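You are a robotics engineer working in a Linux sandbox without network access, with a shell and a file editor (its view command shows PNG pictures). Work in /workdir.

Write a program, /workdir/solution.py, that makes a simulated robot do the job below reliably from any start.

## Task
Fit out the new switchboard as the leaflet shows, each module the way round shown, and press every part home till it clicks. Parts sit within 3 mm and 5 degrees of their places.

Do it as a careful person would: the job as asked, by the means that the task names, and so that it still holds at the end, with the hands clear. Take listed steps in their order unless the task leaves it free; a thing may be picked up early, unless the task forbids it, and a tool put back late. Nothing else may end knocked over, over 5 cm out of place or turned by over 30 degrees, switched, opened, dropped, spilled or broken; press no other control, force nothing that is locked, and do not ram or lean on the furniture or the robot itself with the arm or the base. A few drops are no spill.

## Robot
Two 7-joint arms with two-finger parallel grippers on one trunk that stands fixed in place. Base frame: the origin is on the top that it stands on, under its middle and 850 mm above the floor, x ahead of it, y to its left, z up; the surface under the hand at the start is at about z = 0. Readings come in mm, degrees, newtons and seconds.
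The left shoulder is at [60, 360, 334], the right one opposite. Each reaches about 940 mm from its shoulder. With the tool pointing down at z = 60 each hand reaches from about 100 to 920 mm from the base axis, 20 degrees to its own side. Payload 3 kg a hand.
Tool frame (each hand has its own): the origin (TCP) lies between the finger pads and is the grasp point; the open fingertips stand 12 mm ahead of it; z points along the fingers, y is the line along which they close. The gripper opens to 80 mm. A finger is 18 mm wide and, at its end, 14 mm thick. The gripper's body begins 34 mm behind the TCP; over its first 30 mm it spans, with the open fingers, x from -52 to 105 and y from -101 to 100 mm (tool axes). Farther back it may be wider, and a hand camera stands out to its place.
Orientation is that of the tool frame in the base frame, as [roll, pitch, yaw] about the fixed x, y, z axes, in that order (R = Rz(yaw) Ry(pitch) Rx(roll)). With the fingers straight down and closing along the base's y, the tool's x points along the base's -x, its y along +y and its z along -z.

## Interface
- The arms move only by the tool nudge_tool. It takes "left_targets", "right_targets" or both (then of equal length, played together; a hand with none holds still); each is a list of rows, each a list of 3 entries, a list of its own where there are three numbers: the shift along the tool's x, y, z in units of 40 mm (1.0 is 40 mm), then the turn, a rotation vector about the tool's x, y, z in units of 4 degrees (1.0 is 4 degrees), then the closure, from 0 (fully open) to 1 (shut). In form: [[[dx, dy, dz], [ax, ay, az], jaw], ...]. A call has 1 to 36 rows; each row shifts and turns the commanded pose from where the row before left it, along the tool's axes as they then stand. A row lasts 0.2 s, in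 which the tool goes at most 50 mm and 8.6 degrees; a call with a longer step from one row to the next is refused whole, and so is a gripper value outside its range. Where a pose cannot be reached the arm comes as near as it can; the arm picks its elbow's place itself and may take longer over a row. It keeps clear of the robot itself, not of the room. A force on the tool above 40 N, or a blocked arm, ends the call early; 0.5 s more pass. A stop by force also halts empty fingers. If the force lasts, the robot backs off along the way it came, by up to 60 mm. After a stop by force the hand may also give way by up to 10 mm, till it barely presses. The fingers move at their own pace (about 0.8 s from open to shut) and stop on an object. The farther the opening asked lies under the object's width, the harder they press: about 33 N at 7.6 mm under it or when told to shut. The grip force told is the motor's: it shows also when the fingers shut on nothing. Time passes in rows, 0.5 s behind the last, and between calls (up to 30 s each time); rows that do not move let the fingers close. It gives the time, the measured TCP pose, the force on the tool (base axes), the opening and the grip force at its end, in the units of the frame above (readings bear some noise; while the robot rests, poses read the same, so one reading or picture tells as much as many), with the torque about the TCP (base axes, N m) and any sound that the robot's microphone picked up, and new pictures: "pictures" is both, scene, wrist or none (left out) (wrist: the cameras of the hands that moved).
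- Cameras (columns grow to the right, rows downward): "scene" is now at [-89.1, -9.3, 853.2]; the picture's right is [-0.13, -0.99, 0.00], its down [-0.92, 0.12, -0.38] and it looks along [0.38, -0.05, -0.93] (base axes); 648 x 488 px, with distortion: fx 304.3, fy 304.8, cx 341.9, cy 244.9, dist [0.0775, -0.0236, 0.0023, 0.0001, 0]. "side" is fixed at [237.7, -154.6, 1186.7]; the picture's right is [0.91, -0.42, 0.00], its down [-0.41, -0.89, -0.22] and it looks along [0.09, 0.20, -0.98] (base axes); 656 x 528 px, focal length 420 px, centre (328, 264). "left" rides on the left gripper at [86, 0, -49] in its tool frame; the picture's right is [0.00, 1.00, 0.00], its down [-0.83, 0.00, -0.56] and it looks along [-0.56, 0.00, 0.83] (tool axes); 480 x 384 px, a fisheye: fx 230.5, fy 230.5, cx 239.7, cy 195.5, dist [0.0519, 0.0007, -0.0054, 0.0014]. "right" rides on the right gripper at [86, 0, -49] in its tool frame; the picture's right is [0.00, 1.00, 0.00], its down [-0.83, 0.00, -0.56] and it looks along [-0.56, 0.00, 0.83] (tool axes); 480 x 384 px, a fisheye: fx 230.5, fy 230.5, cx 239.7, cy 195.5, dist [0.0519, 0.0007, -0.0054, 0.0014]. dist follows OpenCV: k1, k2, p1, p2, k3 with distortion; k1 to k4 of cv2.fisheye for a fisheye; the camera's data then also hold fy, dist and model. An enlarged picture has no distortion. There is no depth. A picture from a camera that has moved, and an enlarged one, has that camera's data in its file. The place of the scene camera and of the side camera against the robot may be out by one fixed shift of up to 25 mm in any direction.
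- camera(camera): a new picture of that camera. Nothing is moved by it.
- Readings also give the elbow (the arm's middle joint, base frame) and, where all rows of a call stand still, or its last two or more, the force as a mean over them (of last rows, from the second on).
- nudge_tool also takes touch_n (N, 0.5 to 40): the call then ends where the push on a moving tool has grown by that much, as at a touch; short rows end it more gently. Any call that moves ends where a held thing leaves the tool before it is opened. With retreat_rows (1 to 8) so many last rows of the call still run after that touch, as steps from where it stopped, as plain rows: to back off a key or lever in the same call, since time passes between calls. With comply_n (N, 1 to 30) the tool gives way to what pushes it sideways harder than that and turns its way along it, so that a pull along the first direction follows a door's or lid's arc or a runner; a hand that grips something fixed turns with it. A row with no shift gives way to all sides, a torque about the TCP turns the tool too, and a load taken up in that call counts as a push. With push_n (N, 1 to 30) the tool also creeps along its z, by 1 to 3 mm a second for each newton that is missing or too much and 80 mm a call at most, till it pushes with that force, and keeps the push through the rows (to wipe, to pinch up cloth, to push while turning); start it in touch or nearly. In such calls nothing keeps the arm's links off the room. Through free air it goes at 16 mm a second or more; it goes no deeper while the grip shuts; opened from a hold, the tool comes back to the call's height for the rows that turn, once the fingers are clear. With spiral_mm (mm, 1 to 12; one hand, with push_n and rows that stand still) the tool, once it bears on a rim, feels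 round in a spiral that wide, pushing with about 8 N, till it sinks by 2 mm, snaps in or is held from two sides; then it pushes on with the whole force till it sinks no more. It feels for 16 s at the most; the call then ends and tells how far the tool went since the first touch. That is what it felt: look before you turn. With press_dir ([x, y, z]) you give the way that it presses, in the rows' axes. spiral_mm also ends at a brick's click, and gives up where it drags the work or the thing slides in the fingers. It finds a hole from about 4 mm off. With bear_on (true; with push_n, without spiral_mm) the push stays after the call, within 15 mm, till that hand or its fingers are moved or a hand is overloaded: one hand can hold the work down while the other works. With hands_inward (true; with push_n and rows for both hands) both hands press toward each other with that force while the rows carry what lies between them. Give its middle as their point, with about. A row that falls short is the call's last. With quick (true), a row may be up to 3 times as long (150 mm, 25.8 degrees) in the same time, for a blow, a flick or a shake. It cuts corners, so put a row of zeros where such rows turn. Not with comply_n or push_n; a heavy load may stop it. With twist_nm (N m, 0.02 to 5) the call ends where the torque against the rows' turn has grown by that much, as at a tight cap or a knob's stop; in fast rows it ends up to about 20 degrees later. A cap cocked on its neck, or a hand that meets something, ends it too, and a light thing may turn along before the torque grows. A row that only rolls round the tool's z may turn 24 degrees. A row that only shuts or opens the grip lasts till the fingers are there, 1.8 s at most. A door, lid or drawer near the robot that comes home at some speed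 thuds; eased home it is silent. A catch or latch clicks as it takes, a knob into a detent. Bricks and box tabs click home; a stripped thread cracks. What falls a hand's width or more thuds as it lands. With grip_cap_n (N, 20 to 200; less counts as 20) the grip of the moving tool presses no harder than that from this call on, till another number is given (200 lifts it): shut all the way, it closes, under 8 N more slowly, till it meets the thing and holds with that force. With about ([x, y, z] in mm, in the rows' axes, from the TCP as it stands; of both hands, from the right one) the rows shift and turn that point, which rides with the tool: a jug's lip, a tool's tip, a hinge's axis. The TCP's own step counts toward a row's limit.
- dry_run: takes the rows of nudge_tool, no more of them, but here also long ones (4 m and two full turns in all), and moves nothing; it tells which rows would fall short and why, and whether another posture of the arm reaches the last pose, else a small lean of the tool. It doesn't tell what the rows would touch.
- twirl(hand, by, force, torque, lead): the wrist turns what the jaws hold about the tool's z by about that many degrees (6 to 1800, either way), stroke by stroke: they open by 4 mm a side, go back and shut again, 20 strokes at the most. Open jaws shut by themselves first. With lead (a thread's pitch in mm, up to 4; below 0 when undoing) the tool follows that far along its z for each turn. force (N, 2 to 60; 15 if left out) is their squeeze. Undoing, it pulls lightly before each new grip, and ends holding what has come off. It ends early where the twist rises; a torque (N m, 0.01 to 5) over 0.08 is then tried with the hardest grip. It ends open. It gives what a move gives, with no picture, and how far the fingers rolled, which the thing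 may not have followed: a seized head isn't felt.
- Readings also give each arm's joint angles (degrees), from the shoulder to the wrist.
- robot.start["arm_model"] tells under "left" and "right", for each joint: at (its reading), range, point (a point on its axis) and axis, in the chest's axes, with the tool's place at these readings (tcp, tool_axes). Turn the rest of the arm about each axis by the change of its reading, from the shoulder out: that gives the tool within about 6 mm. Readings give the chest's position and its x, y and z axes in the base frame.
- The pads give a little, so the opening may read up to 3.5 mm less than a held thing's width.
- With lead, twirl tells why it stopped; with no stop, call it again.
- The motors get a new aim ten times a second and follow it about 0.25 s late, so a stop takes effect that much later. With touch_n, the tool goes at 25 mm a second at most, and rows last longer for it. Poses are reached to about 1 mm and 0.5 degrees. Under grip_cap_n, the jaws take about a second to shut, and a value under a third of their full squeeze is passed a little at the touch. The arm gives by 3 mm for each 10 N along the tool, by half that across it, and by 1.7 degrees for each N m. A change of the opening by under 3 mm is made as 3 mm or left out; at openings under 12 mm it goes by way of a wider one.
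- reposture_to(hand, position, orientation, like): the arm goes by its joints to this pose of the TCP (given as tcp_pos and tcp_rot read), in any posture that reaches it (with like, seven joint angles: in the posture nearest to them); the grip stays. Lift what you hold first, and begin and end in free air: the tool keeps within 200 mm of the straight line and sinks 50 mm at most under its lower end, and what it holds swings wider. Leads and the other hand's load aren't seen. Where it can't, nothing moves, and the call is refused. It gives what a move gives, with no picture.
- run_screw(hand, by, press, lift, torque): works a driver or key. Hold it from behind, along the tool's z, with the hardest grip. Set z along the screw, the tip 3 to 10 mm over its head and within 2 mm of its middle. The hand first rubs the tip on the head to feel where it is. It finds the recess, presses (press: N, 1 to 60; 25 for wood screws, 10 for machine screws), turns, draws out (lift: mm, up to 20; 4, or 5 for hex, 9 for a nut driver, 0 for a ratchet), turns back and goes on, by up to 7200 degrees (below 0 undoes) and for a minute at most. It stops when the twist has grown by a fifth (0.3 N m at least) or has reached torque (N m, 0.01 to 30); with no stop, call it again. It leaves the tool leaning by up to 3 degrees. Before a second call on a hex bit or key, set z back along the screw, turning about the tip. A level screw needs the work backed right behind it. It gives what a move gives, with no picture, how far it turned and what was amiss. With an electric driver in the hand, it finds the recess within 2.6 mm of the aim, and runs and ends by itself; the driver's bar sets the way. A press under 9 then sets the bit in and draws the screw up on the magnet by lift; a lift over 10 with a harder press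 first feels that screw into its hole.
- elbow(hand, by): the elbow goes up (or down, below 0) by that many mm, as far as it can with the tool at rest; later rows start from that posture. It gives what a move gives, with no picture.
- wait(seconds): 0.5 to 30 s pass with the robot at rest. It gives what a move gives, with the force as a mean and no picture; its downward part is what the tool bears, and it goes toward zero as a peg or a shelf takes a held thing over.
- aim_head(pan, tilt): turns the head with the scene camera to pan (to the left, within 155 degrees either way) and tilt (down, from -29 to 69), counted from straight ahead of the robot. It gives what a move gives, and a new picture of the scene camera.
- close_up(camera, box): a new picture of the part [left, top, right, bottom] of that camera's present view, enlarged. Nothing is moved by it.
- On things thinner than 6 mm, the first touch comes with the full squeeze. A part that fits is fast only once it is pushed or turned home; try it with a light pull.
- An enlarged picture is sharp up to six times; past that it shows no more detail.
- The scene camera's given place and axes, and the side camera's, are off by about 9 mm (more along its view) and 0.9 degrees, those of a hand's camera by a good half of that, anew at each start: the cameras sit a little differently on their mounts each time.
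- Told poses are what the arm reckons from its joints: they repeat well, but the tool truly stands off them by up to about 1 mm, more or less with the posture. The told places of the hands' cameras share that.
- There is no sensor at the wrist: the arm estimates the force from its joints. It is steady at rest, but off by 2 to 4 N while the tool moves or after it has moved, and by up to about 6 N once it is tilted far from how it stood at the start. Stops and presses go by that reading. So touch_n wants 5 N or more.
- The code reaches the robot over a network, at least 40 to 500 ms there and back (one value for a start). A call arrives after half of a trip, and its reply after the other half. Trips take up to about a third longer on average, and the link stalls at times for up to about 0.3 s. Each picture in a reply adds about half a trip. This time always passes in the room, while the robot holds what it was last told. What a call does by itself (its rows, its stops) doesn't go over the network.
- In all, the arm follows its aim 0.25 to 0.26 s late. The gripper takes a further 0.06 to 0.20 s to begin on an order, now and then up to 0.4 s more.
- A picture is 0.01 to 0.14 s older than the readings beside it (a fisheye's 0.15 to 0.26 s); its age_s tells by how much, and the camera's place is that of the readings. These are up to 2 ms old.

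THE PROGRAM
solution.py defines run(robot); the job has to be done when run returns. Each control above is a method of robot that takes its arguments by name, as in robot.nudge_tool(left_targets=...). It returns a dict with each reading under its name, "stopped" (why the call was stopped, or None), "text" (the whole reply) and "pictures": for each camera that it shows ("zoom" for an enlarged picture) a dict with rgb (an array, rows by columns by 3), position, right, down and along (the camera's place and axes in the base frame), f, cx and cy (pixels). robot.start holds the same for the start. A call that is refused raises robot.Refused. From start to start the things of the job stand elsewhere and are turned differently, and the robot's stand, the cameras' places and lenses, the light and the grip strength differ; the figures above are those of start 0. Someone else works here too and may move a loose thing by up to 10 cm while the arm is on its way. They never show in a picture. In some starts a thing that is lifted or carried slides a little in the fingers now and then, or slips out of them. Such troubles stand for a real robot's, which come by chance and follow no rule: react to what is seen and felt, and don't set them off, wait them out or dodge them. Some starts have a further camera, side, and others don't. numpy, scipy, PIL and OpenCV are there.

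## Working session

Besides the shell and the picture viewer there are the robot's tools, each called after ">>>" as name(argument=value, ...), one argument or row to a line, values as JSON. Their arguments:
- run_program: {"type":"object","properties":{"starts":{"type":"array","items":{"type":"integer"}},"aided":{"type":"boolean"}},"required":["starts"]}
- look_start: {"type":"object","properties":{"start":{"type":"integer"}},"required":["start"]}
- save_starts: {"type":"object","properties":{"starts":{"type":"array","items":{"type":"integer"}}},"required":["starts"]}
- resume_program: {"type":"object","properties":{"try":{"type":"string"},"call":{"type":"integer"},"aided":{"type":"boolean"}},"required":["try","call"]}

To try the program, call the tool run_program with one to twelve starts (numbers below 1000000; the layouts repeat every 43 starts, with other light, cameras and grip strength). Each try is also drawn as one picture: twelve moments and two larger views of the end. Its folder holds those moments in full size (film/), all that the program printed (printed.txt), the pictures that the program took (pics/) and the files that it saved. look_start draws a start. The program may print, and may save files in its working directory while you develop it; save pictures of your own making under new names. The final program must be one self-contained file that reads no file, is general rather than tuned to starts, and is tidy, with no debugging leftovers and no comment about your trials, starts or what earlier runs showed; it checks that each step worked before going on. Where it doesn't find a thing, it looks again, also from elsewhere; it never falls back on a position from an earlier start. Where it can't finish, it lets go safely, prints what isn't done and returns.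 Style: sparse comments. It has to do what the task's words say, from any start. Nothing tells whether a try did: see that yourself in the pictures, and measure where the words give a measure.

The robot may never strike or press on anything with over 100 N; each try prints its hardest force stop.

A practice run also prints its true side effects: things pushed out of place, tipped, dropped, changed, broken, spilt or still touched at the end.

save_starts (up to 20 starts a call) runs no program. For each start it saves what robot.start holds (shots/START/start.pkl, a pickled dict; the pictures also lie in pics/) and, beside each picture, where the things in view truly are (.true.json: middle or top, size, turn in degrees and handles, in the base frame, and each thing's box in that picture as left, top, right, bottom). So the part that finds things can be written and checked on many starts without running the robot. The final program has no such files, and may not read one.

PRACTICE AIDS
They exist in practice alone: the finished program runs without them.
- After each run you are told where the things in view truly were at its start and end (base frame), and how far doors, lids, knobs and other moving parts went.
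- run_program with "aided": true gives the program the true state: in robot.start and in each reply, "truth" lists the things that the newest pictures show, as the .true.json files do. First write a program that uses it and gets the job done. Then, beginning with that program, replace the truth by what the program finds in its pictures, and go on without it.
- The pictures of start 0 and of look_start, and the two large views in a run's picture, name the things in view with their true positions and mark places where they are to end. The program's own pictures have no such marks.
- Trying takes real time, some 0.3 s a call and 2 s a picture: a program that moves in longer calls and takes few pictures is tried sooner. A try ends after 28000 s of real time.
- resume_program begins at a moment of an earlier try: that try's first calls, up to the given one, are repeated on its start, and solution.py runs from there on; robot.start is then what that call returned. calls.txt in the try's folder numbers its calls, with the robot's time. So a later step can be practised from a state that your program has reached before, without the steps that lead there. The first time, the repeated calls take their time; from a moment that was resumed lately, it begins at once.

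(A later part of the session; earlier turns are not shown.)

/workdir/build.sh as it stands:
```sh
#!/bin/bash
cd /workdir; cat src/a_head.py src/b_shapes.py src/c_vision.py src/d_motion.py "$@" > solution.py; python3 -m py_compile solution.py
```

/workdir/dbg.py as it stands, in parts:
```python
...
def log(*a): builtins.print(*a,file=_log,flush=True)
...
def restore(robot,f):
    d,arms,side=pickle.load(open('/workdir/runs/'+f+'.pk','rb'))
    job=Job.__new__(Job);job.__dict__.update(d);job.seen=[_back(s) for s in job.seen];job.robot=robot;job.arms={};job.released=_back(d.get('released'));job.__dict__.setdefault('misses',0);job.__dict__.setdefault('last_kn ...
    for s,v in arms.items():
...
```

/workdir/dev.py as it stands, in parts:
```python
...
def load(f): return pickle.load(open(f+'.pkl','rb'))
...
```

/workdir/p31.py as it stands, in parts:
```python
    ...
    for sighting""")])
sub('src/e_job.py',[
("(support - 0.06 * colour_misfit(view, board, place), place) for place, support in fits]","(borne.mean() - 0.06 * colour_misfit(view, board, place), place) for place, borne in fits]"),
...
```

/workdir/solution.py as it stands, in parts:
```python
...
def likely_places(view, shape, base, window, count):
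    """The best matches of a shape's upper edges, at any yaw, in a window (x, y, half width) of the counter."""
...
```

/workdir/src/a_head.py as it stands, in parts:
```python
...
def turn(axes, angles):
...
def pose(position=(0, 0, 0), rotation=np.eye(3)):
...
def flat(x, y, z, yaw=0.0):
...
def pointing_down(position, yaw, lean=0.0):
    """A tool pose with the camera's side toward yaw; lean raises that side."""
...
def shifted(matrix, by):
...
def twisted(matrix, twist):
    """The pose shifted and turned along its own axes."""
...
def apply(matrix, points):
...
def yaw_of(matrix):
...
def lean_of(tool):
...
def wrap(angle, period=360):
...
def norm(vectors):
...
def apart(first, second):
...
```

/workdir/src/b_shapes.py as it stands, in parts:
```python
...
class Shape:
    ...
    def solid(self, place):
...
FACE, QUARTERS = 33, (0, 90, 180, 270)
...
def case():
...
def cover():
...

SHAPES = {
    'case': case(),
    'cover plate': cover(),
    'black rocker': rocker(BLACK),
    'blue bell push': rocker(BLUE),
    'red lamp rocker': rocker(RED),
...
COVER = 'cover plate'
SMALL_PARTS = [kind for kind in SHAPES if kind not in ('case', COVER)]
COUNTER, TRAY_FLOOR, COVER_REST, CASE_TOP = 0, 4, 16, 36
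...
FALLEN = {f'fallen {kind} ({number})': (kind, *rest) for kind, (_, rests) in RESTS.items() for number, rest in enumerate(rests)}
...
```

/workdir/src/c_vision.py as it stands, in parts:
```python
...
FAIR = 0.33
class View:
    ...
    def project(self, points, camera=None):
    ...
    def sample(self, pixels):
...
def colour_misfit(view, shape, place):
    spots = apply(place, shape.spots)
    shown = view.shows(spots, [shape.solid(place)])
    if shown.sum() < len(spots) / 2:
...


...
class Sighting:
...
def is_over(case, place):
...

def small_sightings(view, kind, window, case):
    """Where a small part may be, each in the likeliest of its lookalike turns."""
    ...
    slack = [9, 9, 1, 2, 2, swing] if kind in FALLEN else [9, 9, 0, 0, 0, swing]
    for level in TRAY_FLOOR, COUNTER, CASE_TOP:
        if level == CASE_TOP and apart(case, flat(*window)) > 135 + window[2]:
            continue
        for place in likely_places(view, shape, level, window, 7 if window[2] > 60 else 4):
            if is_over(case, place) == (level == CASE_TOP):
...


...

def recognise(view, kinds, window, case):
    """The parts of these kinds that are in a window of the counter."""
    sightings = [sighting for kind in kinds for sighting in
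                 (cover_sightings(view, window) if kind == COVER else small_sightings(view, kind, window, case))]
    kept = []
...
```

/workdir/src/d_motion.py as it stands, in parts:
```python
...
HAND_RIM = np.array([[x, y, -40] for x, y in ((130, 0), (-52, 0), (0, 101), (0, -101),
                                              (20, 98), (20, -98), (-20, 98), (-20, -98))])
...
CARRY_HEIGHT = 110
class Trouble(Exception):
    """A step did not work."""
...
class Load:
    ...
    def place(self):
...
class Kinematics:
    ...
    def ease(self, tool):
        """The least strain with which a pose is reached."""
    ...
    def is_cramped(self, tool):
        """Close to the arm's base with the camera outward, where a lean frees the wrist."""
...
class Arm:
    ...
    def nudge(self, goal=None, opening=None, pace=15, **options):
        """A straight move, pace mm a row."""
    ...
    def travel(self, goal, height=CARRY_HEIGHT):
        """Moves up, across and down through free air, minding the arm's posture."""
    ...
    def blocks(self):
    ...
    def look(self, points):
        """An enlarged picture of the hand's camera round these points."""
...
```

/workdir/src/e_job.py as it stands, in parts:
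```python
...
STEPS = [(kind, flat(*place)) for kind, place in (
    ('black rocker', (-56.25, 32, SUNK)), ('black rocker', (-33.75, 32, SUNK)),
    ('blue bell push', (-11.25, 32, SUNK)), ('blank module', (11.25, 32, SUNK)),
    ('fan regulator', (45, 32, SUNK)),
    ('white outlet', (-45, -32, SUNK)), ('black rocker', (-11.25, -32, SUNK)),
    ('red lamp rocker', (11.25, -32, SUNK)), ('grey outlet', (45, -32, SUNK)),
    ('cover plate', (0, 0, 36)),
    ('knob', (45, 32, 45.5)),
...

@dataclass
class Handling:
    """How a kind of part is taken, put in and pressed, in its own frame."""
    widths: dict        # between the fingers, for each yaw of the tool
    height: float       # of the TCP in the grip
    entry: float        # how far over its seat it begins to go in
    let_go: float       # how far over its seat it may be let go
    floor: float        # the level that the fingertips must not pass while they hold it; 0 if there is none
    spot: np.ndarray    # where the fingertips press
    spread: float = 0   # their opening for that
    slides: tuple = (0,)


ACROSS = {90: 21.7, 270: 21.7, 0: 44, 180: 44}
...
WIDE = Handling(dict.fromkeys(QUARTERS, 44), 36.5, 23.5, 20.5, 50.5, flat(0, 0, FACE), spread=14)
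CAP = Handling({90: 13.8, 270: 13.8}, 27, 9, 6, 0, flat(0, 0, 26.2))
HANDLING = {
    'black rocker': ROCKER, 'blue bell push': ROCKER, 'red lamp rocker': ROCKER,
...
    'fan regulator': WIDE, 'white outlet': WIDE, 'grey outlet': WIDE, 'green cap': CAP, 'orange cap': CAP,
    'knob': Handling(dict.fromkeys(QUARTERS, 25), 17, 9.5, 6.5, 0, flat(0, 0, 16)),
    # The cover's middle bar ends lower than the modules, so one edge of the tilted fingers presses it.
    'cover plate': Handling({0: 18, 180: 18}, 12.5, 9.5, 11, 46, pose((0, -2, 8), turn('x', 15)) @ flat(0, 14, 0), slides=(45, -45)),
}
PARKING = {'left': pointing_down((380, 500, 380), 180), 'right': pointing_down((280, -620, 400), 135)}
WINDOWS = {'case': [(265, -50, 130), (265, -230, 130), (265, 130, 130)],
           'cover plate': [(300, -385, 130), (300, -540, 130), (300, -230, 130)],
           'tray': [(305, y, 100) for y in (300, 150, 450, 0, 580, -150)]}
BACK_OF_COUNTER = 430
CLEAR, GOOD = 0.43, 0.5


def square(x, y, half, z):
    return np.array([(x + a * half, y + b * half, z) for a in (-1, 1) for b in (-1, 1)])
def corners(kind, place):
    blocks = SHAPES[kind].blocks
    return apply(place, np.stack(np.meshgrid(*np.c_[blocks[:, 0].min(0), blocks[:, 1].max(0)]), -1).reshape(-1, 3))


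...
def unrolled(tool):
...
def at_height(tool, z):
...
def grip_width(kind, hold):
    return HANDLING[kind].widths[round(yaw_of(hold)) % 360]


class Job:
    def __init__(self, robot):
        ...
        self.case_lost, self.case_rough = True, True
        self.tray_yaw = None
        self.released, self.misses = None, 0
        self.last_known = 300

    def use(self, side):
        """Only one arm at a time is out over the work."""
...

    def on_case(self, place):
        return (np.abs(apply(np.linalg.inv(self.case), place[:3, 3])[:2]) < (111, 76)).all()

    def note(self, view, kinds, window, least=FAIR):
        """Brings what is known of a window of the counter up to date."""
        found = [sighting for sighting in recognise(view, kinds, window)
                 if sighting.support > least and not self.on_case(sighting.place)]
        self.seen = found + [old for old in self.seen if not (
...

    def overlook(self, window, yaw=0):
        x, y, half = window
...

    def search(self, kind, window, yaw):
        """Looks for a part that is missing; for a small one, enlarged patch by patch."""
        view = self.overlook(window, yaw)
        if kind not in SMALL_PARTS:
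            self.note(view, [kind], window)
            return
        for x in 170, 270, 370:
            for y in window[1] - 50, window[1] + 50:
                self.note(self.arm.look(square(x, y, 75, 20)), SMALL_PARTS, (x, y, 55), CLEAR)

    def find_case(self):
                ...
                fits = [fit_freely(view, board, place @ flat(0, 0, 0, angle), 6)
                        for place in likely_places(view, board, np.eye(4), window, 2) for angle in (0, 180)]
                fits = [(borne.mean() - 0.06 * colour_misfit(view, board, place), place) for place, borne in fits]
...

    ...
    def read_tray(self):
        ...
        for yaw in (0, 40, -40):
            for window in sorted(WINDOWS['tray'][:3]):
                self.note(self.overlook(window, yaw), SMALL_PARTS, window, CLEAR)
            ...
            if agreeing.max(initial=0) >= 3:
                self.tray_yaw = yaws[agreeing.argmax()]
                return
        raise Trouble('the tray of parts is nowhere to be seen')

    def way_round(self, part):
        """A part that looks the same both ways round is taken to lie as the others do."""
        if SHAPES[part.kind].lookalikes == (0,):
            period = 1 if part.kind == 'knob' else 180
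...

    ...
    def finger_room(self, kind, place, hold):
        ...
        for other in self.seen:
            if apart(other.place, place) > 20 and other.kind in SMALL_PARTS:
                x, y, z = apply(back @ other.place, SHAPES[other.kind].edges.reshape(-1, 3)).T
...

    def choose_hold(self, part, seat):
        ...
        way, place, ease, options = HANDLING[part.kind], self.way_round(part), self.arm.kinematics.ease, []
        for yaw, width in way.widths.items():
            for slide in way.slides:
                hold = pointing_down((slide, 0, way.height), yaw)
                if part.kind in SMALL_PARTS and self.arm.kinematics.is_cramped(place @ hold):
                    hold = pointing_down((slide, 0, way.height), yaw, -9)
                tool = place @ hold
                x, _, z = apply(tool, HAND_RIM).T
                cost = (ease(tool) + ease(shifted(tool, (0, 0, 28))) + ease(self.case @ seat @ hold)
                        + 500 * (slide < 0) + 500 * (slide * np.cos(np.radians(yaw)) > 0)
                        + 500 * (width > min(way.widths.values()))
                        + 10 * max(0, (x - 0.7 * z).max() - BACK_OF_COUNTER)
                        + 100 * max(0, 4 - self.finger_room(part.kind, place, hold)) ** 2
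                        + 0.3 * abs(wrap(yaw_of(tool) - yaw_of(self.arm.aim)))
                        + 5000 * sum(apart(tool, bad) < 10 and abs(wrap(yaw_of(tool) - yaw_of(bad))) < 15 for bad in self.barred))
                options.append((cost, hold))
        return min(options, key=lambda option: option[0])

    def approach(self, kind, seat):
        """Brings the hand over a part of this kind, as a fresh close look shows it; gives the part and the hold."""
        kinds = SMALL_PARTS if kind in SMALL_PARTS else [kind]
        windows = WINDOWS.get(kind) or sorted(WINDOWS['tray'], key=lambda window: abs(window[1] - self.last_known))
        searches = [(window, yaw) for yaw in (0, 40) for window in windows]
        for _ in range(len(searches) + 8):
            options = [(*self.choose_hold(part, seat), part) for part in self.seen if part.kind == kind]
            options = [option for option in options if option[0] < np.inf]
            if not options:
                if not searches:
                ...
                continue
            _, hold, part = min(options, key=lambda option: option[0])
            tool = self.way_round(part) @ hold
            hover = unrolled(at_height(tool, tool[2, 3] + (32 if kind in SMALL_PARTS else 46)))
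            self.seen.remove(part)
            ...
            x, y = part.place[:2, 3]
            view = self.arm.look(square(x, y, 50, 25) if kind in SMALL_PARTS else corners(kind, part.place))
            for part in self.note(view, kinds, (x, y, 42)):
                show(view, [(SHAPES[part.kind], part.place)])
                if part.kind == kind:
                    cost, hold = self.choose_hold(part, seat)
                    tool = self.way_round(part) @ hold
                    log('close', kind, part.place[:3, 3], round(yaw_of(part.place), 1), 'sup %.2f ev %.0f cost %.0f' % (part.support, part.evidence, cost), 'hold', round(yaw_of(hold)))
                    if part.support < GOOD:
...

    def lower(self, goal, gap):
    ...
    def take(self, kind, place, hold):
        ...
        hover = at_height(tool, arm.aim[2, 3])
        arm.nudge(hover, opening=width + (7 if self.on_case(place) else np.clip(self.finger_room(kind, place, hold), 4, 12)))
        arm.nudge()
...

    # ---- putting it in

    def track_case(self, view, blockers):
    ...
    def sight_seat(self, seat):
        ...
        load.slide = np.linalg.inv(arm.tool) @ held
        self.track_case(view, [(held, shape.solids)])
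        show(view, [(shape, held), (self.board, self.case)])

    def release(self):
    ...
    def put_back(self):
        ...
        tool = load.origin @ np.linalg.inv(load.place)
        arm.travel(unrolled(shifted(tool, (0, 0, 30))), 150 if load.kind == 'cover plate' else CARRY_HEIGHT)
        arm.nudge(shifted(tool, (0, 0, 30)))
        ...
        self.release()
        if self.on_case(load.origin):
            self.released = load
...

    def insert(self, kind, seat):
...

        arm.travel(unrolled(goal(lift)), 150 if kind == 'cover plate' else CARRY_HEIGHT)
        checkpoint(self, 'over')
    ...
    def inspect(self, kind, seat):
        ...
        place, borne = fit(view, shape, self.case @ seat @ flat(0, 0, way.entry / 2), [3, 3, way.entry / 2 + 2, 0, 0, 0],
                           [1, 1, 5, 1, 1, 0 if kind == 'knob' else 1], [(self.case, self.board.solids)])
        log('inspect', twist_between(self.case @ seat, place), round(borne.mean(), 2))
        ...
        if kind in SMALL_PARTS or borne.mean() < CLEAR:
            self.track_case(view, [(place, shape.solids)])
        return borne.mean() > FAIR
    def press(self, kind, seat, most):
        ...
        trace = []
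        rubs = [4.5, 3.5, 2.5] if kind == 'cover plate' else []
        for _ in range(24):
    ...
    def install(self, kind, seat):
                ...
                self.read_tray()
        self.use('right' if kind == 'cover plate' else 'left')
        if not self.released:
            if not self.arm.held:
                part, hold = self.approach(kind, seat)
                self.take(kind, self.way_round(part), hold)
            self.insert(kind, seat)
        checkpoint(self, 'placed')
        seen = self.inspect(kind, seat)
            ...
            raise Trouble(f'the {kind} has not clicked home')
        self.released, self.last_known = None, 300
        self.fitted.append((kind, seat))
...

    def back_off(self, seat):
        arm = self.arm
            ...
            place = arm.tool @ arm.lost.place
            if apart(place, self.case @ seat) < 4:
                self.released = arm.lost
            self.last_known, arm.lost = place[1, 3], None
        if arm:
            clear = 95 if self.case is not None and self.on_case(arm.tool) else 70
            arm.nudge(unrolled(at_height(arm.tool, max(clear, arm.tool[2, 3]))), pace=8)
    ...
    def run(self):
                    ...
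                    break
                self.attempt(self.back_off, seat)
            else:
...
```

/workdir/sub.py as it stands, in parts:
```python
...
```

View /workdir/v/a.png

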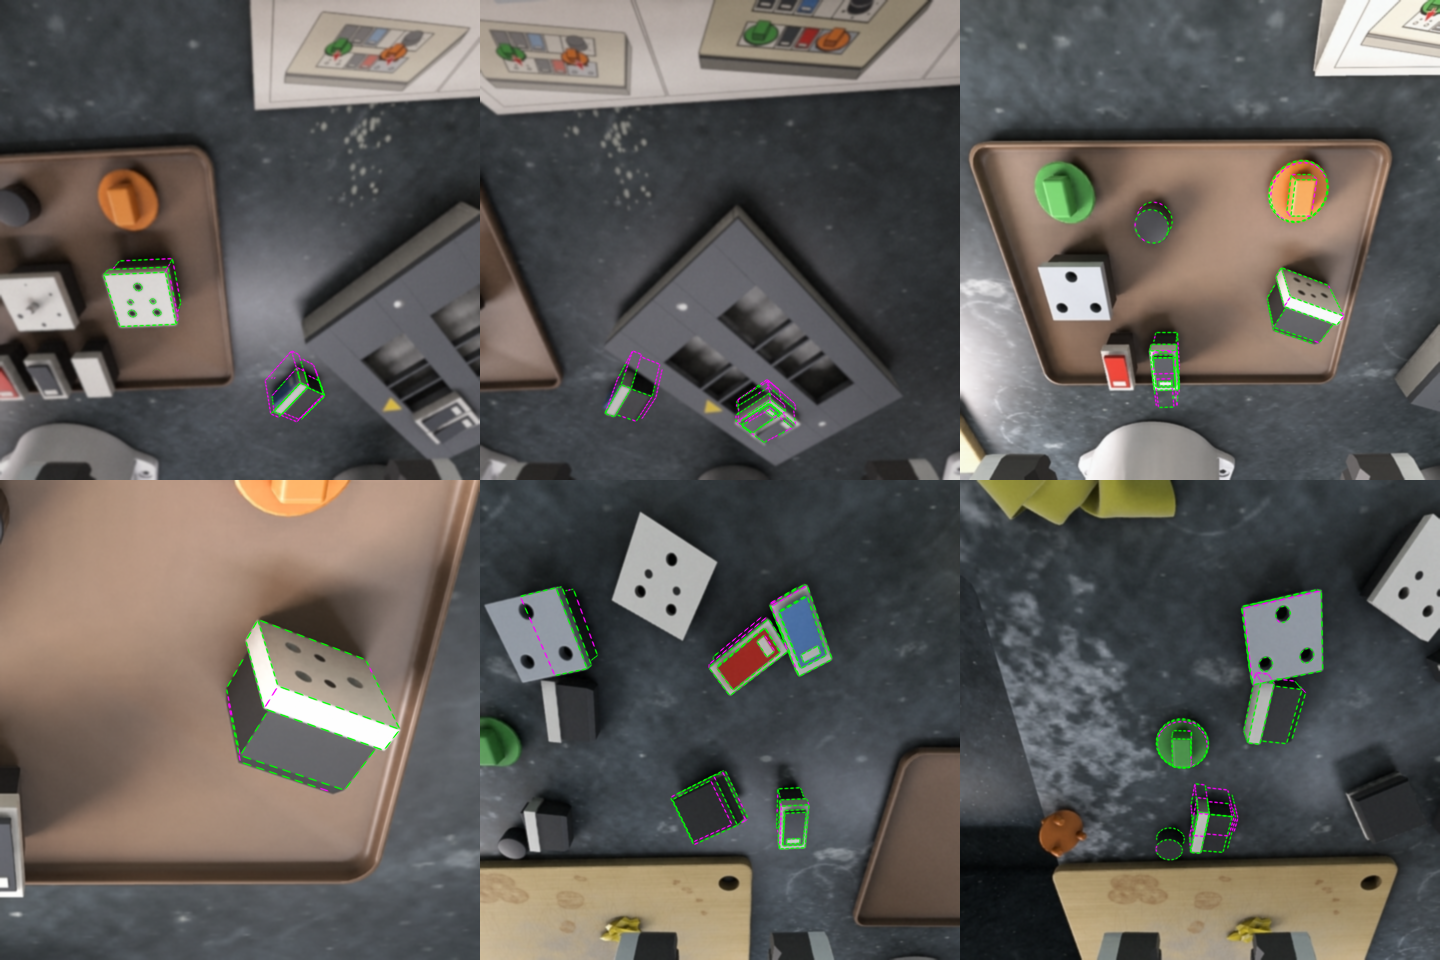

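```bash
cd /workdir && cat > ed7.py <<'E'
from sub import sub
s=open('src/e_job.py').read()
a=s.index('@dataclass\nclass Handling');b=s.index('PARKING =')
s=s[:a]+'''@dataclass
class Handling:
    """How a kind of part is taken, put in and pressed, in its own frame."""
    grips: list         # each the tool's yaw, its place along x, the width between the fingers, and its rank
    height: float       # of the TCP in the grip
    entry: float = 0    # how far over its seat it begins to go in
    let_go: float = 0   # how far over its seat it may be let go
    floor: float = 0    # the level that the fingertips must not pass while they hold it
    spot: np.ndarray = None     # where the fingertips press
    spread: float = 0   # their opening for that


def handling_of_fallen(kind):
    """With the camera's side toward the part's top, a lean of the hand raises that top."""
    (height, width), shape = FALLEN[kind][3:], SHAPES[kind]
    x, _, z = apply(shape.attitude, (0, 0, height))
    return Handling([(0, x, width, 0), (180, x, width, 2 * (FALLEN[kind][2] < 180))], max(20, z, shape.top - 12))


ACROSS = [(90, 0, 21.7, 0), (270, 0, 21.7, 0), (0, 0, 44, 1), (180, 0, 44, 1)]
ROCKER = Handling(ACROSS, 36.5, 23.5, 20.5, 50.5, flat(4, -7, 35.7))
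WIDE = Handling([(yaw, 0, 44, 0) for yaw in QUARTERS], 36.5, 23.5, 20.5, 50.5, flat(0, 0, FACE), spread=14)
CAP = Handling([(90, 0, 13.8, 0), (270, 0, 13.8, 0)], 27, 9, 6, 0, flat(0, 0, 26.2))
HANDLING = {
    'black rocker': ROCKER, 'blue bell push': ROCKER, 'red lamp rocker': ROCKER,
    'blank module': Handling(ACROSS, 36.5, 23.5, 20.5, 50.5, flat(4, 0, FACE)),
    'fan regulator': WIDE, 'white outlet': WIDE, 'grey outlet': WIDE, 'green cap': CAP, 'orange cap': CAP,
    'knob': Handling([(yaw, 0, 25, yaw % 180 == 0) for yaw in QUARTERS], 18, 9.5, 6.5, 0, flat(0, 0, 16)),
    # The cover's middle bar ends lower than the modules, so one edge of the tilted fingers presses it.
    COVER: Handling([(180, 45, 18, 0), (0, 45, 18, 1), (0, -45, 18, 1), (180, -45, 18, 2)], 12.5, 9.5, 11, 46,
                    pose((0, -2, 8), turn('x', 15)) @ flat(0, 14, 0)),
    **{kind: handling_of_fallen(kind) for kind in FALLEN},
}
'''+s[b:]
open('src/e_job.py','w').write(s)
sub('src/e_job.py',[
("    ('cover plate', (0, 0, 36)),","    (COVER, (0, 0, 36)),"),
("""           'cover plate': [(300, -385, 130), (300, -540, 130), (300, -230, 130)],
           'tray': [(305, y, 100) for y in (300, 150, 450, 0, 580, -150)]}
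BACK_OF_COUNTER = 430
""","""           COVER: [(300, -385, 130), (300, -540, 130), (300, -230, 130)],
           'tray': [(305, y, 100) for y in (150, 300, 450)]}
BACK_OF_COUNTER = 430
STEEPEST_LEAN, LEANING_HEIGHT = 72, 38
"""),
("""    blocks = SHAPES[kind].blocks
    return apply(place, np.stack(np.meshgrid(*np.c_[blocks[:, 0].min(0), blocks[:, 1].max(0)]), -1).reshape(-1, 3))
""","""    points = SHAPES[kind].edges.reshape(-1, 3)
    return apply(place, np.stack(np.meshgrid(*np.c_[points.min(0), points.max(0)]), -1).reshape(-1, 3))
"""),
("    return HANDLING[kind].widths[round(yaw_of(hold)) % 360]\n","""    return next(width for yaw, _, width, _ in HANDLING[kind].grips if yaw == round(yaw_of(hold)) % 360)


def fallen_kinds(kind):
    return [name for name in FALLEN if FALLEN[name][0] == kind]
"""),
("        self.tray_yaw = None\n","        self.tray_yaw, self.tray_end = None, None\n"),
("        self.last_known = 300\n\n","        self.dropped_at = None\n\n"),
('''    def on_case(self, place):
        return (np.abs(apply(np.linalg.inv(self.case), place[:3, 3])[:2]) < (111, 76)).all()
''','''    def is_fitted(self, part):
        return is_over(self.case, part.place) and (part.kind == COVER or any(
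            kind == part.kind and apart(part.place, self.case @ seat) < 25 for kind, seat in self.fitted))
'''),
("""recognise(view, kinds, window)
                 if sighting.support > least and not self.on_case(sighting.place)]""","""recognise(view, kinds, window, self.case)
                 if sighting.support > least and not self.is_fitted(sighting)]"""),
('''        if kind not in SMALL_PARTS:
            self.note(view, [kind], window)
            return
        for x in 170, 270, 370:
            for y in window[1] - 50, window[1] + 50:
                self.note(self.arm.look(square(x, y, 75, 20)), SMALL_PARTS, (x, y, 55), CLEAR)
''','''        if kind == COVER:
            self.note(view, [kind], window)
            return
        for x in 160, 260, 360, 460:
            for y in window[1] - 50, window[1] + 50:
                self.note(self.arm.look(square(x, y, 75, 20)), SMALL_PARTS + fallen_kinds(kind), (x, y, 55), CLEAR)
'''),
("for window in sorted(WINDOWS['tray'][:3]):","for window in WINDOWS['tray']:"),
("                self.tray_yaw = yaws[agreeing.argmax()]\n","                self.tray_yaw, self.tray_end = yaws[agreeing.argmax()], max(part.place[1, 3] for part in self.seen) + 45\n"),
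("        if SHAPES[part.kind].lookalikes == (0,):","        if SHAPES[part.kind].lookalikes == (0,) and part.kind not in FALLEN:"),
("> 20 and other.kind in SMALL_PARTS:","> 20 and other.kind != COVER:"),
('''        for yaw, width in way.widths.items():
            for slide in way.slides:
                hold = pointing_down((slide, 0, way.height), yaw)
                if part.kind in SMALL_PARTS and self.arm.kinematics.is_cramped(place @ hold):
                    hold = pointing_down((slide, 0, way.height), yaw, -9)
                tool = place @ hold
                x, _, z = apply(tool, HAND_RIM).T
                cost = (ease(tool) + ease(shifted(tool, (0, 0, 28))) + ease(self.case @ seat @ hold)
                        + 500 * (slide < 0) + 500 * (slide * np.cos(np.radians(yaw)) > 0)
                        + 500 * (width > min(way.widths.values()))
                        + 10 * max(0, (x - 0.7 * z).max() - BACK_OF_COUNTER)
                        + 100 * max(0, 4 - self.finger_room(part.kind, place, hold)) ** 2
                        + 0.3 * abs(wrap(yaw_of(tool) - yaw_of(self.arm.aim)))
                        + 5000 * sum(apart(tool, bad) < 10 and abs(wrap(yaw_of(tool) - yaw_of(bad))) < 15 for bad in self.barred))
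                options.append((cost, hold))
''','''        for yaw, slide, _, rank in way.grips:
            hold = pointing_down((slide, 0, way.height), yaw)
            if part.kind != COVER and self.arm.kinematics.is_cramped(place @ hold):
                hold = pointing_down((slide, 0, way.height), yaw, -9)
            tool = place @ hold
            x, _, z = apply(tool, HAND_RIM).T
            failures = sum(apart(tool, bad) < 10 and abs(wrap(yaw_of(tool) - yaw_of(bad))) < 15 for bad in self.barred)
            cost = (ease(tool) + ease(shifted(tool, (0, 0, 28))) + ease(self.case @ seat @ hold)
                    + 10 * max(0, (x - 0.7 * z).max() - BACK_OF_COUNTER)
                    + 100 * max(0, 4 - self.finger_room(part.kind, place, hold)) ** 2
                    + 0.3 * abs(wrap(yaw_of(tool) - yaw_of(self.arm.aim))) + 500 * rank + 5000 * failures)
            options.append((cost, hold))
'''),
('''        kinds = SMALL_PARTS if kind in SMALL_PARTS else [kind]
        windows = WINDOWS.get(kind) or sorted(WINDOWS['tray'], key=lambda window: abs(window[1] - self.last_known))
        searches = [(window, yaw) for yaw in (0, 40) for window in windows]
        for _ in range(len(searches) + 8):
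            options = [(*self.choose_hold(part, seat), part) for part in self.seen if part.kind == kind]
            options = [option for option in options if option[0] < np.inf]
''','''        wanted = [kind, *fallen_kinds(kind)]
        kinds = [kind] if kind == COVER else SMALL_PARTS + wanted[1:]
        middle = self.tray_end - 150 if self.dropped_at is None else self.dropped_at
        windows = WINDOWS.get(kind) or [(305, middle + y, 100) for y in (0, -200, 200, -400, 400) if -350 < middle + y < 850]
        searches = [(window, yaw) for yaw in (0, 40) for window in windows]
        for _ in range(len(searches) + 8):
            options = [(*self.choose_hold(part, seat), part) for part in self.seen if part.kind in wanted]
            options = [option for option in options if option[0] < np.inf]
'''),
("(32 if kind in SMALL_PARTS else 46)","(32 if part.kind in SMALL_PARTS else 46)"),
("square(x, y, 50, 25) if kind in SMALL_PARTS else corners(kind, part.place))","corners(kind, part.place) if kind == COVER else square(x, y, 50, part.place[2, 3] + 21))"),
("                if part.kind == kind:\n","                if part.kind in wanted:\n"),
("log('close', kind, part","log('close', part.kind, part"),
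("(7 if self.on_case(place) else","(7 if is_over(self.case, place) else"),
("    # ---- putting it in\n",'''    def bare_ground(self):
        """The plainest place on the counter beyond the tray, with room for the hand behind it."""
        view = self.overlook((400, self.tray_end + 220, 170), 90)
        patch = np.stack(np.meshgrid(np.arange(-90, 90, 3), np.arange(-50, 130, 3), 0), -1)[:, :, 0]

        def clutter(place):
            colours = np.log(cv2.GaussianBlur(view.sample(view.project(patch + place)), (0, 0), 2) + 15)
            return np.percentile(norm(colours - np.median(colours, (0, 1))), 97)

        return min(((x, self.tray_end + y, COUNTER) for x in (340, 370, 400) for y in (100, 140, 180, 220)), key=clutter)

    def stand_up(self, part, hold):
        """Sets a fallen part down on bare ground, turned toward upright as far as the hand can lean."""
        arm, (kind, _, tilt, _, _) = self.arm, FALLEN[part.kind]
        toward_top = tilt == 180 or abs(yaw_of(hold)) < 90
        self.take(part.kind, part.place, hold)
        x, y, z = self.bare_ground()
        above = pointing_down((x, y, CARRY_HEIGHT), -90 if toward_top else 90)
        tool = pointing_down((x, y, z), yaw_of(above), min(tilt, STEEPEST_LEAN) if toward_top else 0)
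        lowest = apply(tool @ arm.held.place, SHAPES[part.kind].edges)[..., 2].min()
        log('stand up', part.kind, x, y, toward_top, lowest)
        arm.travel(above)
        arm.nudge(at_height(tool, CARRY_HEIGHT))
        self.lower(at_height(tool, max(-lowest - 0.5, LEANING_HEIGHT * (lean_of(tool) > 50))), 12)
        self.dropped_at = y
        self.release()
        arm.nudge(at_height(arm.aim, CARRY_HEIGHT))
        arm.nudge(above, opening=80)
        self.search(kind, (x, y, 55), 0)

    # ---- putting it in
'''),
("[(held, shape.solids)])","[shape.solid(held)])"),
("        arm.travel(unrolled(shifted(tool, (0, 0, 30))), 150 if load.kind == 'cover plate' else","        arm.travel(unrolled(shifted(tool, (0, 0, 30))), 150 if load.kind == COVER else"),
("        if self.on_case(load.origin):","        if is_over(self.case, load.origin) and load.kind not in FALLEN:"),
("150 if kind == 'cover plate' else CARRY","150 if kind == COVER else CARRY"),
("[(self.case, self.board.solids)])","[self.board.solid(self.case)])"),
("[(place, shape.solids)])","[shape.solid(place)])"),
("if kind == 'cover plate' else []","if kind == COVER else []"),
("""'right' if kind == 'cover plate' else 'left')
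        if not self.released:
            if not self.arm.held:
                part, hold = self.approach(kind, seat)
                self.take(kind, self.way_round(part), hold)
            self.insert(kind, seat)
""","""'right' if kind == COVER else 'left')
        if self.arm.held and self.arm.held.kind in FALLEN:
            self.put_back()
        if not self.released:
            if not self.arm.held:
                self.fetch(kind, seat)
            self.insert(kind, seat)
"""),
("    # ---- putting it in\n","""    def fetch(self, kind, seat):
        for _ in range(4):
            part, hold = self.approach(kind, seat)
            if part.kind == kind:
                self.take(kind, self.way_round(part), hold)
                return
            self.stand_up(part, hold)
        raise Trouble(f'the {kind} does not stay upright')

    # ---- putting it in
"""),
("self.released, self.last_known = None, 300","self.released, self.dropped_at = None, None"),
("self.last_known, arm.lost = place[1, 3], None","self.dropped_at, arm.lost = place[1, 3], None"),
("self.case is not None and self.on_case(arm.tool)","self.case is not None and is_over(self.case, arm.tool)"),
])
E
python3 ed7.py; grep -n "on_case\|solids\|'cover plate'\|last_known" src/[a-e]_*.py | grep -v e_job_old
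```

```text
src/b_shapes.py:157:    'cover plate': cover(),
src/b_shapes.py:172:COVER = 'cover plate'
```

```bash
cd /workdir && cat > ed8.py <<'E'
from sub import sub
sub('src/b_shapes.py',[("    'cover plate': cover(),","    COVER: cover(),"),("COVER = 'cover plate'\n",""),("SHAPES = {\n","COVER = 'cover plate'\nSHAPES = {\n")])
sub('src/c_vision.py',[
("def small_sightings(view, kind, window, case):","def small_sightings(view, kind, window, case, levels):"),
("""    for level in TRAY_FLOOR, COUNTER, CASE_TOP:
        if level == CASE_TOP and apart(case, flat(*window)) > 135 + window[2]:
            continue
""","""    for level in levels:
"""),
("def recognise(view, kinds, window, case):","def recognise(view, kinds, window, case, levels):"),
("small_sightings(view, kind, window, case))]","small_sightings(view, kind, window, case, levels))]"),
])
sub('src/e_job.py',[
("""        found = [sighting for sighting in recognise(view, kinds, window, self.case)
""","""        levels = [TRAY_FLOOR, COUNTER]
        if self.dropped_at is not None and apart(self.case, flat(*window)) < 135 + window[2]:
            levels.append(CASE_TOP)
        found = [sighting for sighting in recognise(view, kinds, window, self.case, levels)
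"""),
("    def overlook(self","""    def lose_sight(self, kind, y):
        self.seen, self.dropped_at = [part for part in self.seen if part.kind != kind], y

    def overlook(self"""),
("""        kinds = [kind] if kind == COVER else SMALL_PARTS + wanted[1:]
""",""),
("""            for part in self.note(view, kinds, (x, y, 42)):
""","""            upset = part.kind in FALLEN or self.dropped_at is not None
            for part in self.note(view, wanted if kind == COVER else SMALL_PARTS + wanted[1:] * upset, (x, y, 42)):
"""),
("""            _, hold, part = min(options, key=lambda option: option[0])
            tool""","""            strays = [option for option in options if option[2].kind in FALLEN or is_over(self.case, option[2].place)]
            _, hold, part = min(strays or options, key=lambda option: option[0])
            tool"""),
("self.overlook((400, self.tray_end + 220, 170), 90)","self.overlook((360, self.tray_end + 200, 130))"),
("""        self.take(part.kind, part.place, hold)
        x, y, z = self.bare_ground()
""","""        hover = arm.aim
        x, y, z = self.bare_ground()
        arm.travel(hover)
        self.take(part.kind, part.place, hold)
"""),
("""        self.dropped_at = y
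        self.release()
""","""        self.release()
        self.lose_sight(kind, y)
        self.seen.append(Sighting(kind, flat(x, y, z, yaw_of(above)), FAIR, 0))
"""),
("        self.search(kind, (x, y, 55), 0)\n",""),
("def back_off(self, seat):","def back_off(self, kind, seat):"),
("self.attempt(self.back_off, seat)","self.attempt(self.back_off, kind, seat)"),
("""            if apart(place, self.case @ seat) < 4:
                self.released = arm.lost
            self.dropped_at, arm.lost = place[1, 3], None
""","""            if arm.lost.kind == kind and apart(place, self.case @ seat) < 4:
                self.released = arm.lost
            self.lose_sight(kind, place[1, 3])
            arm.lost = None
"""),
])
sub('dbg.py',[("job.__dict__.setdefault('last_known',300)","job.__dict__.setdefault('dropped_at',None);job.__dict__.setdefault('tray_end',460)")])
E
python3 ed8.py
cat > e10.py <<'E'
# simulated slips: the first time each chosen kind is carried, it is let go on the way, leaning
import random
_ins=Job.insert;_done=set();_rng=random.Random()
DROP=set(DROP_KINDS)
def _insert(self,kind,seat):
    arm=self.arm
    if kind in DROP and kind not in _done:
        _done.add(kind);load=arm.held
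        g=self.case@seat@np.linalg.inv(load.place);t=_rng.uniform(*DROP_SPAN)
        p=arm.aim[:3,3]*(1-t)+g[:3,3]*t;p[0]=max(p[0],270);p[2]=110
        g=pointing_down(p,yaw_of(arm.aim));arm.travel(g)
        lean=_rng.uniform(*DROP_LEAN)
        arm.nudge(twisted(g,np.r_[0,0,0,lean*_rng.choice([-1,1]),_rng.uniform(-15,15),0]));arm.held=None
        arm.nudge(opening=grip_width(kind,load.hold)+8);arm.lost=load;arm.nudge(g)
        log('DROPPED',kind,p.round(),round(lean))
        raise Trouble('the part slipped out of the fingers')
    _ins(self,kind,seat)
Job.insert=_insert
E
cat > p10.py <<'E'
DROP_KINDS=['black rocker','blue bell push','fan regulator','white outlet','red lamp rocker'];DROP_SPAN=(0.2,0.7);DROP_LEAN=(20,35)
del STEPS[8:]
E
./build.sh src/e_job.py dbg.py p10.py e10.py
```

```text
(no output)
```

>>> run_program(
  starts=[0,8,12,21],
)

```text
start 0: the program ran to its end; ended at 14 s after 8 calls; force stops 0; side effects: none; picture: runs/035_start0/film.png
truly, at the start (base frame, mm): switchboard case middle [229.0, -115.0, 18.0], turned -139.0 degrees; black rocker middle [239.0, 285.0, 23.0], turned -90.0 degrees; black rocker middle [239.0, 365.0, 23.0], turned -90.0 degrees; blue bell push middle [239.0, 165.0, 23.0], turned -90.0 degrees; blank module middle [239.0, 245.0, 21.0], turned -90.0 degrees; fan regulator middle [313.0, 265.0, 25.0], turned -90.0 degrees; white outlet module middle [313.0, 185.0, 21.0], turned -90.0 degrees; black rocker middle [239.0, 205.0, 23.0], turned -90.0 degrees; red lamp rocker middle [239.0, 325.0, 23.0], turned -90.0 degrees; grey outlet module middle [313.0, 345.0, 21.0], turned -90.0 degrees; black fan knob middle [379.0, 265.0, 12.0], turned -90.0 degrees; green safety cap middle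 [379.0, 345.0, 17.0], turned -90.0 degrees; cover plate middle [298.0, -448.0, 20.0], turned -95.0 degrees; orange safety cap middle [379.0, 185.0, 17.0], turned -90.0 degrees; right socket switch middle [638.0, 244.0, 211.0], turned to -7.0 degrees (shut -7.0, open 7.0); sink light switch middle [638.0, 300.0, 268.0], turned to -7.0 degrees (shut -7.0, open 7.0)
truly, at the end (base frame, mm): switchboard case middle [229.0, -115.0, 18.0], turned -139.0 degrees; black rocker middle [239.0, 285.0, 23.0], turned -90.0 degrees; black rocker middle [239.0, 365.0, 23.0], turned -90.0 degrees; blue bell push middle [239.0, 165.0, 23.0], turned -90.0 degrees; blank module middle [239.0, 245.0, 21.0], turned -90.0 degrees; fan regulator middle [313.0, 265.0, 25.0], turned -90.0 degrees; white outlet module middle [313.0, 185.0, 21.0], turned -90.0 degrees; black rocker middle [239.0, 205.0, 23.0], turned -90.0 degrees; red lamp rocker middle [239.0, 325.0, 23.0], turned -90.0 degrees; grey outlet module middle [313.0, 345.0, 21.0], turned -90.0 degrees; black fan knob middle [379.0, 265.0, 12.0], turned -90.0 degrees; green safety cap middle [379.0, 345.0, 17.0], turned -90.0 degrees; cover plate middle [298.0, -448.0, 20.0], turned -95.0 degrees; orange safety cap middle [379.0, 185.0, 17.0], turned -90.0 degrees; switchboard leaflet middle [539.0, -137.0, 133.0], turned -87.0 degrees; kettle lid middle [416.0, -766.0, 185.0], turned to -0.0 degrees (shut 0.0, open 80.0)
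truly, parts that move: right socket switch turns from -7 (shut) to 7 (open) degrees: -7 at the start, -7 to -7 on the way, -7 at the end; sink light switch turns from -7 (shut) to 7 (open) degrees: -7 at the start, -7 to -7 on the way, -7 at the end; left socket switch turns from -7 (shut) to 7 (open) degrees: -7 at the start, -7 to -7 on the way, -7 at the end; kettle lid turns from 0 (shut) to 80 (open) degrees: -0 at the start, -0 to -0 on the way, -0 at the end
EXC ValueError('operands could not be broadcast together with shapes (4,4) (277,) ')

start 8: the program ran to its end; ended at 17 s after 9 calls; force stops 0; side effects: none; picture: runs/035_start8/film.png
truly, at the start (base frame, mm): switchboard case middle [221.0, -140.0, 18.0], turned 10.0 degrees; black rocker middle [239.0, 335.0, 23.0], turned -90.0 degrees; black rocker middle [239.0, 415.0, 23.0], turned -90.0 degrees; blue bell push middle [239.0, 215.0, 23.0], turned -90.0 degrees; blank module middle [239.0, 295.0, 21.0], turned -90.0 degrees; fan regulator middle [313.0, 315.0, 25.0], turned -90.0 degrees; white outlet module middle [313.0, 235.0, 21.0], turned -90.0 degrees; black rocker middle [239.0, 255.0, 23.0], turned -90.0 degrees; red lamp rocker middle [239.0, 375.0, 23.0], turned -90.0 degrees; grey outlet module middle [313.0, 395.0, 21.0], turned -90.0 degrees; black fan knob middle [379.0, 315.0, 12.0], turned -90.0 degrees; green safety cap middle [379.0, 395.0, 17.0], turned -90.0 degrees; cover plate middle [314.0, -394.0, 20.0], turned -90.0 degrees; orange safety cap middle [379.0, 235.0, 17.0], turned -90.0 degrees; sink light switch middle [638.0, 350.0, 268.0], turned to -7.0 degrees (shut -7.0, open 7.0); ceiling light switch middle [638.0, 374.0, 265.0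], turned to 7.0 degrees (shut -7.0, open 7.0)
truly, at the end (base frame, mm): switchboard case middle [221.0, -140.0, 18.0], turned 10.0 degrees; black rocker middle [239.0, 335.0, 23.0], turned -90.0 degrees; black rocker middle [239.0, 415.0, 23.0], turned -90.0 degrees; blue bell push middle [239.0, 215.0, 23.0], turned -90.0 degrees; blank module middle [239.0, 295.0, 21.0], turned -90.0 degrees; fan regulator middle [313.0, 315.0, 25.0], turned -90.0 degrees; white outlet module middle [313.0, 235.0, 21.0], turned -90.0 degrees; black rocker middle [239.0, 255.0, 23.0], turned -90.0 degrees; red lamp rocker middle [239.0, 375.0, 23.0], turned -90.0 degrees; grey outlet module middle [313.0, 395.0, 21.0], turned -90.0 degrees; black fan knob middle [379.0, 315.0, 12.0], turned -90.0 degrees; green safety cap middle [379.0, 395.0, 17.0], turned -90.0 degrees; cover plate middle [314.0, -394.0, 20.0], turned -90.0 degrees; orange safety cap middle [379.0, 235.0, 17.0], turned -90.0 degrees; switchboard leaflet middle [538.0, 24.0, 133.0], turned -91.0 degrees; kettle lid middle [465.0, -762.0, 185.0], turned to -0.0 degrees (shut 0.0, open 80.0)
truly, parts that move: sink light switch turns from -7 (shut) to 7 (open) degrees: -7 at the start, -7 to -7 on the way, -7 at the end; ceiling light switch turns from -7 (shut) to 7 (open) degrees: 7 at the start, 7 to 7 on the way, 7 at the end; right socket switch turns from -7 (shut) to 7 (open) degrees: -7 at the start, -7 to -7 on the way, -7 at the end; kettle lid turns from 0 (shut) to 80 (open) degrees: -0 at the start, -0 to -0 on the way, -0 at the end
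EXC ValueError('operands could not be broadcast together with shapes (4,4) (277,) ')

start 12: the program ran to its end; ended at 13 s after 8 calls; force stops 0; side effects: none; picture: runs/035_start12/film.png
truly, at the start (base frame, mm): switchboard case middle [244.0, -89.0, 18.0], turned 69.0 degrees; black rocker middle [237.0, 347.0, 23.0], turned -93.0 degrees; black rocker middle [241.0, 427.0, 23.0], turned -93.0 degrees; blue bell push middle [230.0, 227.0, 23.0], turned -93.0 degrees; blank module middle [234.0, 307.0, 21.0], turned -93.0 degrees; fan regulator middle [309.0, 323.0, 25.0], turned -93.0 degrees; white outlet module middle [305.0, 255.0, 21.0], turned 133.0 degrees; black rocker middle [232.0, 267.0, 23.0], turned -93.0 degrees; red lamp rocker middle [239.0, 387.0, 23.0], turned -93.0 degrees; grey outlet module middle [314.0, 403.0, 21.0], turned -93.0 degrees; black fan knob middle [375.0, 320.0, 12.0], turned -93.0 degrees; green safety cap middle [379.0, 400.0, 17.0], turned -93.0 degrees; cover plate middle [299.0, -396.0, 20.0], turned -88.0 degrees; orange safety cap middle [371.0, 240.0, 17.0], turned -93.0 degrees; sink light switch middle [638.0, 350.0, 268.0], turned to -7.0 degrees (shut -7.0, open 7.0); ceiling light switch middle [638.0, 374.0, 265.0], turned to 7.0 degrees (shut -7.0, open 7.0)
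truly, at the end (base frame, mm): switchboard case middle [244.0, -89.0, 18.0], turned 69.0 degrees; black rocker middle [237.0, 347.0, 23.0], turned -93.0 degrees; black rocker middle [241.0, 427.0, 23.0], turned -93.0 degrees; blue bell push middle [230.0, 227.0, 23.0], turned -93.0 degrees; blank module middle [234.0, 307.0, 21.0], turned -93.0 degrees; fan regulator middle [309.0, 323.0, 25.0], turned -93.0 degrees; white outlet module middle [305.0, 255.0, 21.0], turned 133.0 degrees; black rocker middle [232.0, 267.0, 23.0], turned -93.0 degrees; red lamp rocker middle [239.0, 387.0, 23.0], turned -93.0 degrees; grey outlet module middle [314.0, 403.0, 21.0], turned -93.0 degrees; black fan knob middle [375.0, 320.0, 12.0], turned -93.0 degrees; green safety cap middle [379.0, 400.0, 17.0], turned -93.0 degrees; cover plate middle [299.0, -396.0, 20.0], turned -88.0 degrees; orange safety cap middle [371.0, 240.0, 17.0], turned -93.0 degrees; switchboard leaflet middle [537.0, 3.0, 133.0], turned -92.0 degrees; kettle lid middle [415.0, -723.0, 185.0], turned to -0.0 degrees (shut 0.0, open 80.0)
truly, parts that move: sink light switch turns from -7 (shut) to 7 (open) degrees: -7 at the start, -7 to -7 on the way, -7 at the end; ceiling light switch turns from -7 (shut) to 7 (open) degrees: 7 at the start, 7 to 7 on the way, 7 at the end; right socket switch turns from -7 (shut) to 7 (open) degrees: -7 at the start, -7 to -7 on the way, -7 at the end; left socket switch turns from -7 (shut) to 7 (open) degrees: -7 at the start, -7 to -7 on the way, -7 at the end; kettle lid turns from 0 (shut) to 80 (open) degrees: -0 at the start, -0 to -0 on the way, -0 at the end
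EXC ValueError('operands could not be broadcast together with shapes (4,4) (277,) ')

start 21: the program ran to its end; ended at 13 s after 8 calls; force stops 0; side effects: none; picture: runs/035_start21/film.png
truly, at the start (base frame, mm): switchboard case middle [279.0, -99.0, 18.0], turned 101.0 degrees; black rocker middle [240.0, 328.0, 23.0], turned -89.0 degrees; black rocker middle [238.0, 408.0, 23.0], turned -89.0 degrees; blue bell push middle [243.0, 208.0, 23.0], turned -89.0 degrees; blank module middle [241.0, 288.0, 21.0], turned -89.0 degrees; fan regulator middle [329.0, 307.0, 25.0], turned -88.0 degrees; white outlet module middle [316.0, 230.0, 21.0], turned -89.0 degrees; black rocker middle [242.0, 248.0, 23.0], turned -89.0 degrees; red lamp rocker middle [239.0, 368.0, 23.0], turned -89.0 degrees; grey outlet module middle [313.0, 390.0, 21.0], turned -89.0 degrees; black fan knob middle [381.0, 311.0, 12.0], turned -89.0 degrees; green safety cap middle [379.0, 391.0, 17.0], turned -89.0 degrees; cover plate middle [286.0, -393.0, 20.0], turned -91.0 degrees; orange safety cap middle [382.0, 231.0, 17.0], turned -89.0 degrees; sink light switch middle [638.0, 350.0, 268.0], turned to -7.0 degrees (shut -7.0, open 7.0); switchboard leaflet middle [512.0, -82.0, 133.0], turned -89.0 degrees
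truly, at the end (base frame, mm): switchboard case middle [279.0, -99.0, 18.0], turned 101.0 degrees; black rocker middle [240.0, 328.0, 23.0], turned -89.0 degrees; black rocker middle [238.0, 408.0, 23.0], turned -89.0 degrees; blue bell push middle [243.0, 208.0, 23.0], turned -89.0 degrees; blank module middle [241.0, 288.0, 21.0], turned -89.0 degrees; fan regulator middle [329.0, 307.0, 25.0], turned -88.0 degrees; white outlet module middle [316.0, 230.0, 21.0], turned -89.0 degrees; black rocker middle [242.0, 248.0, 23.0], turned -89.0 degrees; red lamp rocker middle [239.0, 368.0, 23.0], turned -89.0 degrees; grey outlet module middle [313.0, 390.0, 21.0], turned -89.0 degrees; black fan knob middle [381.0, 311.0, 12.0], turned -89.0 degrees; green safety cap middle [379.0, 391.0, 17.0], turned -89.0 degrees; cover plate middle [286.0, -393.0, 20.0], turned -91.0 degrees; orange safety cap middle [382.0, 231.0, 17.0], turned -89.0 degrees; switchboard leaflet middle [512.0, -82.0, 133.0], turned -89.0 degrees; kettle lid middle [426.0, -792.0, 185.0], turned to -0.0 degrees (shut 0.0, open 80.0)
truly, parts that move: sink light switch turns from -7 (shut) to 7 (open) degrees: -7 at the start, -7 to -7 on the way, -7 at the end; ceiling light switch turns from -7 (shut) to 7 (open) degrees: 7 at the start, 7 to 7 on the way, 7 at the end; right socket switch turns from -7 (shut) to 7 (open) degrees: -7 at the start, -7 to -7 on the way, -7 at the end; left socket switch turns from -7 (shut) to 7 (open) degrees: -7 at the start, -7 to -7 on the way, -7 at the end; kettle lid turns from 0 (shut) to 80 (open) degrees: -0 at the start, -0 to -0 on the way, -0 at the end
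EXC ValueError('operands could not be broadcast together with shapes (4,4) (277,) ')
```

```bash
cd /workdir && python3 - <<'E'
from sub import sub
sub('src/e_job.py',[("likely_places(view, board, np.eye(4), window, 2)","likely_places(view, board, COUNTER, window, 2)")])
E
./build.sh src/e_job.py dbg.py p10.py e10.py; python3 -m pyflakes solution.py 2>&1 | head
```

```text
python3.13: No module named pyflakes
```

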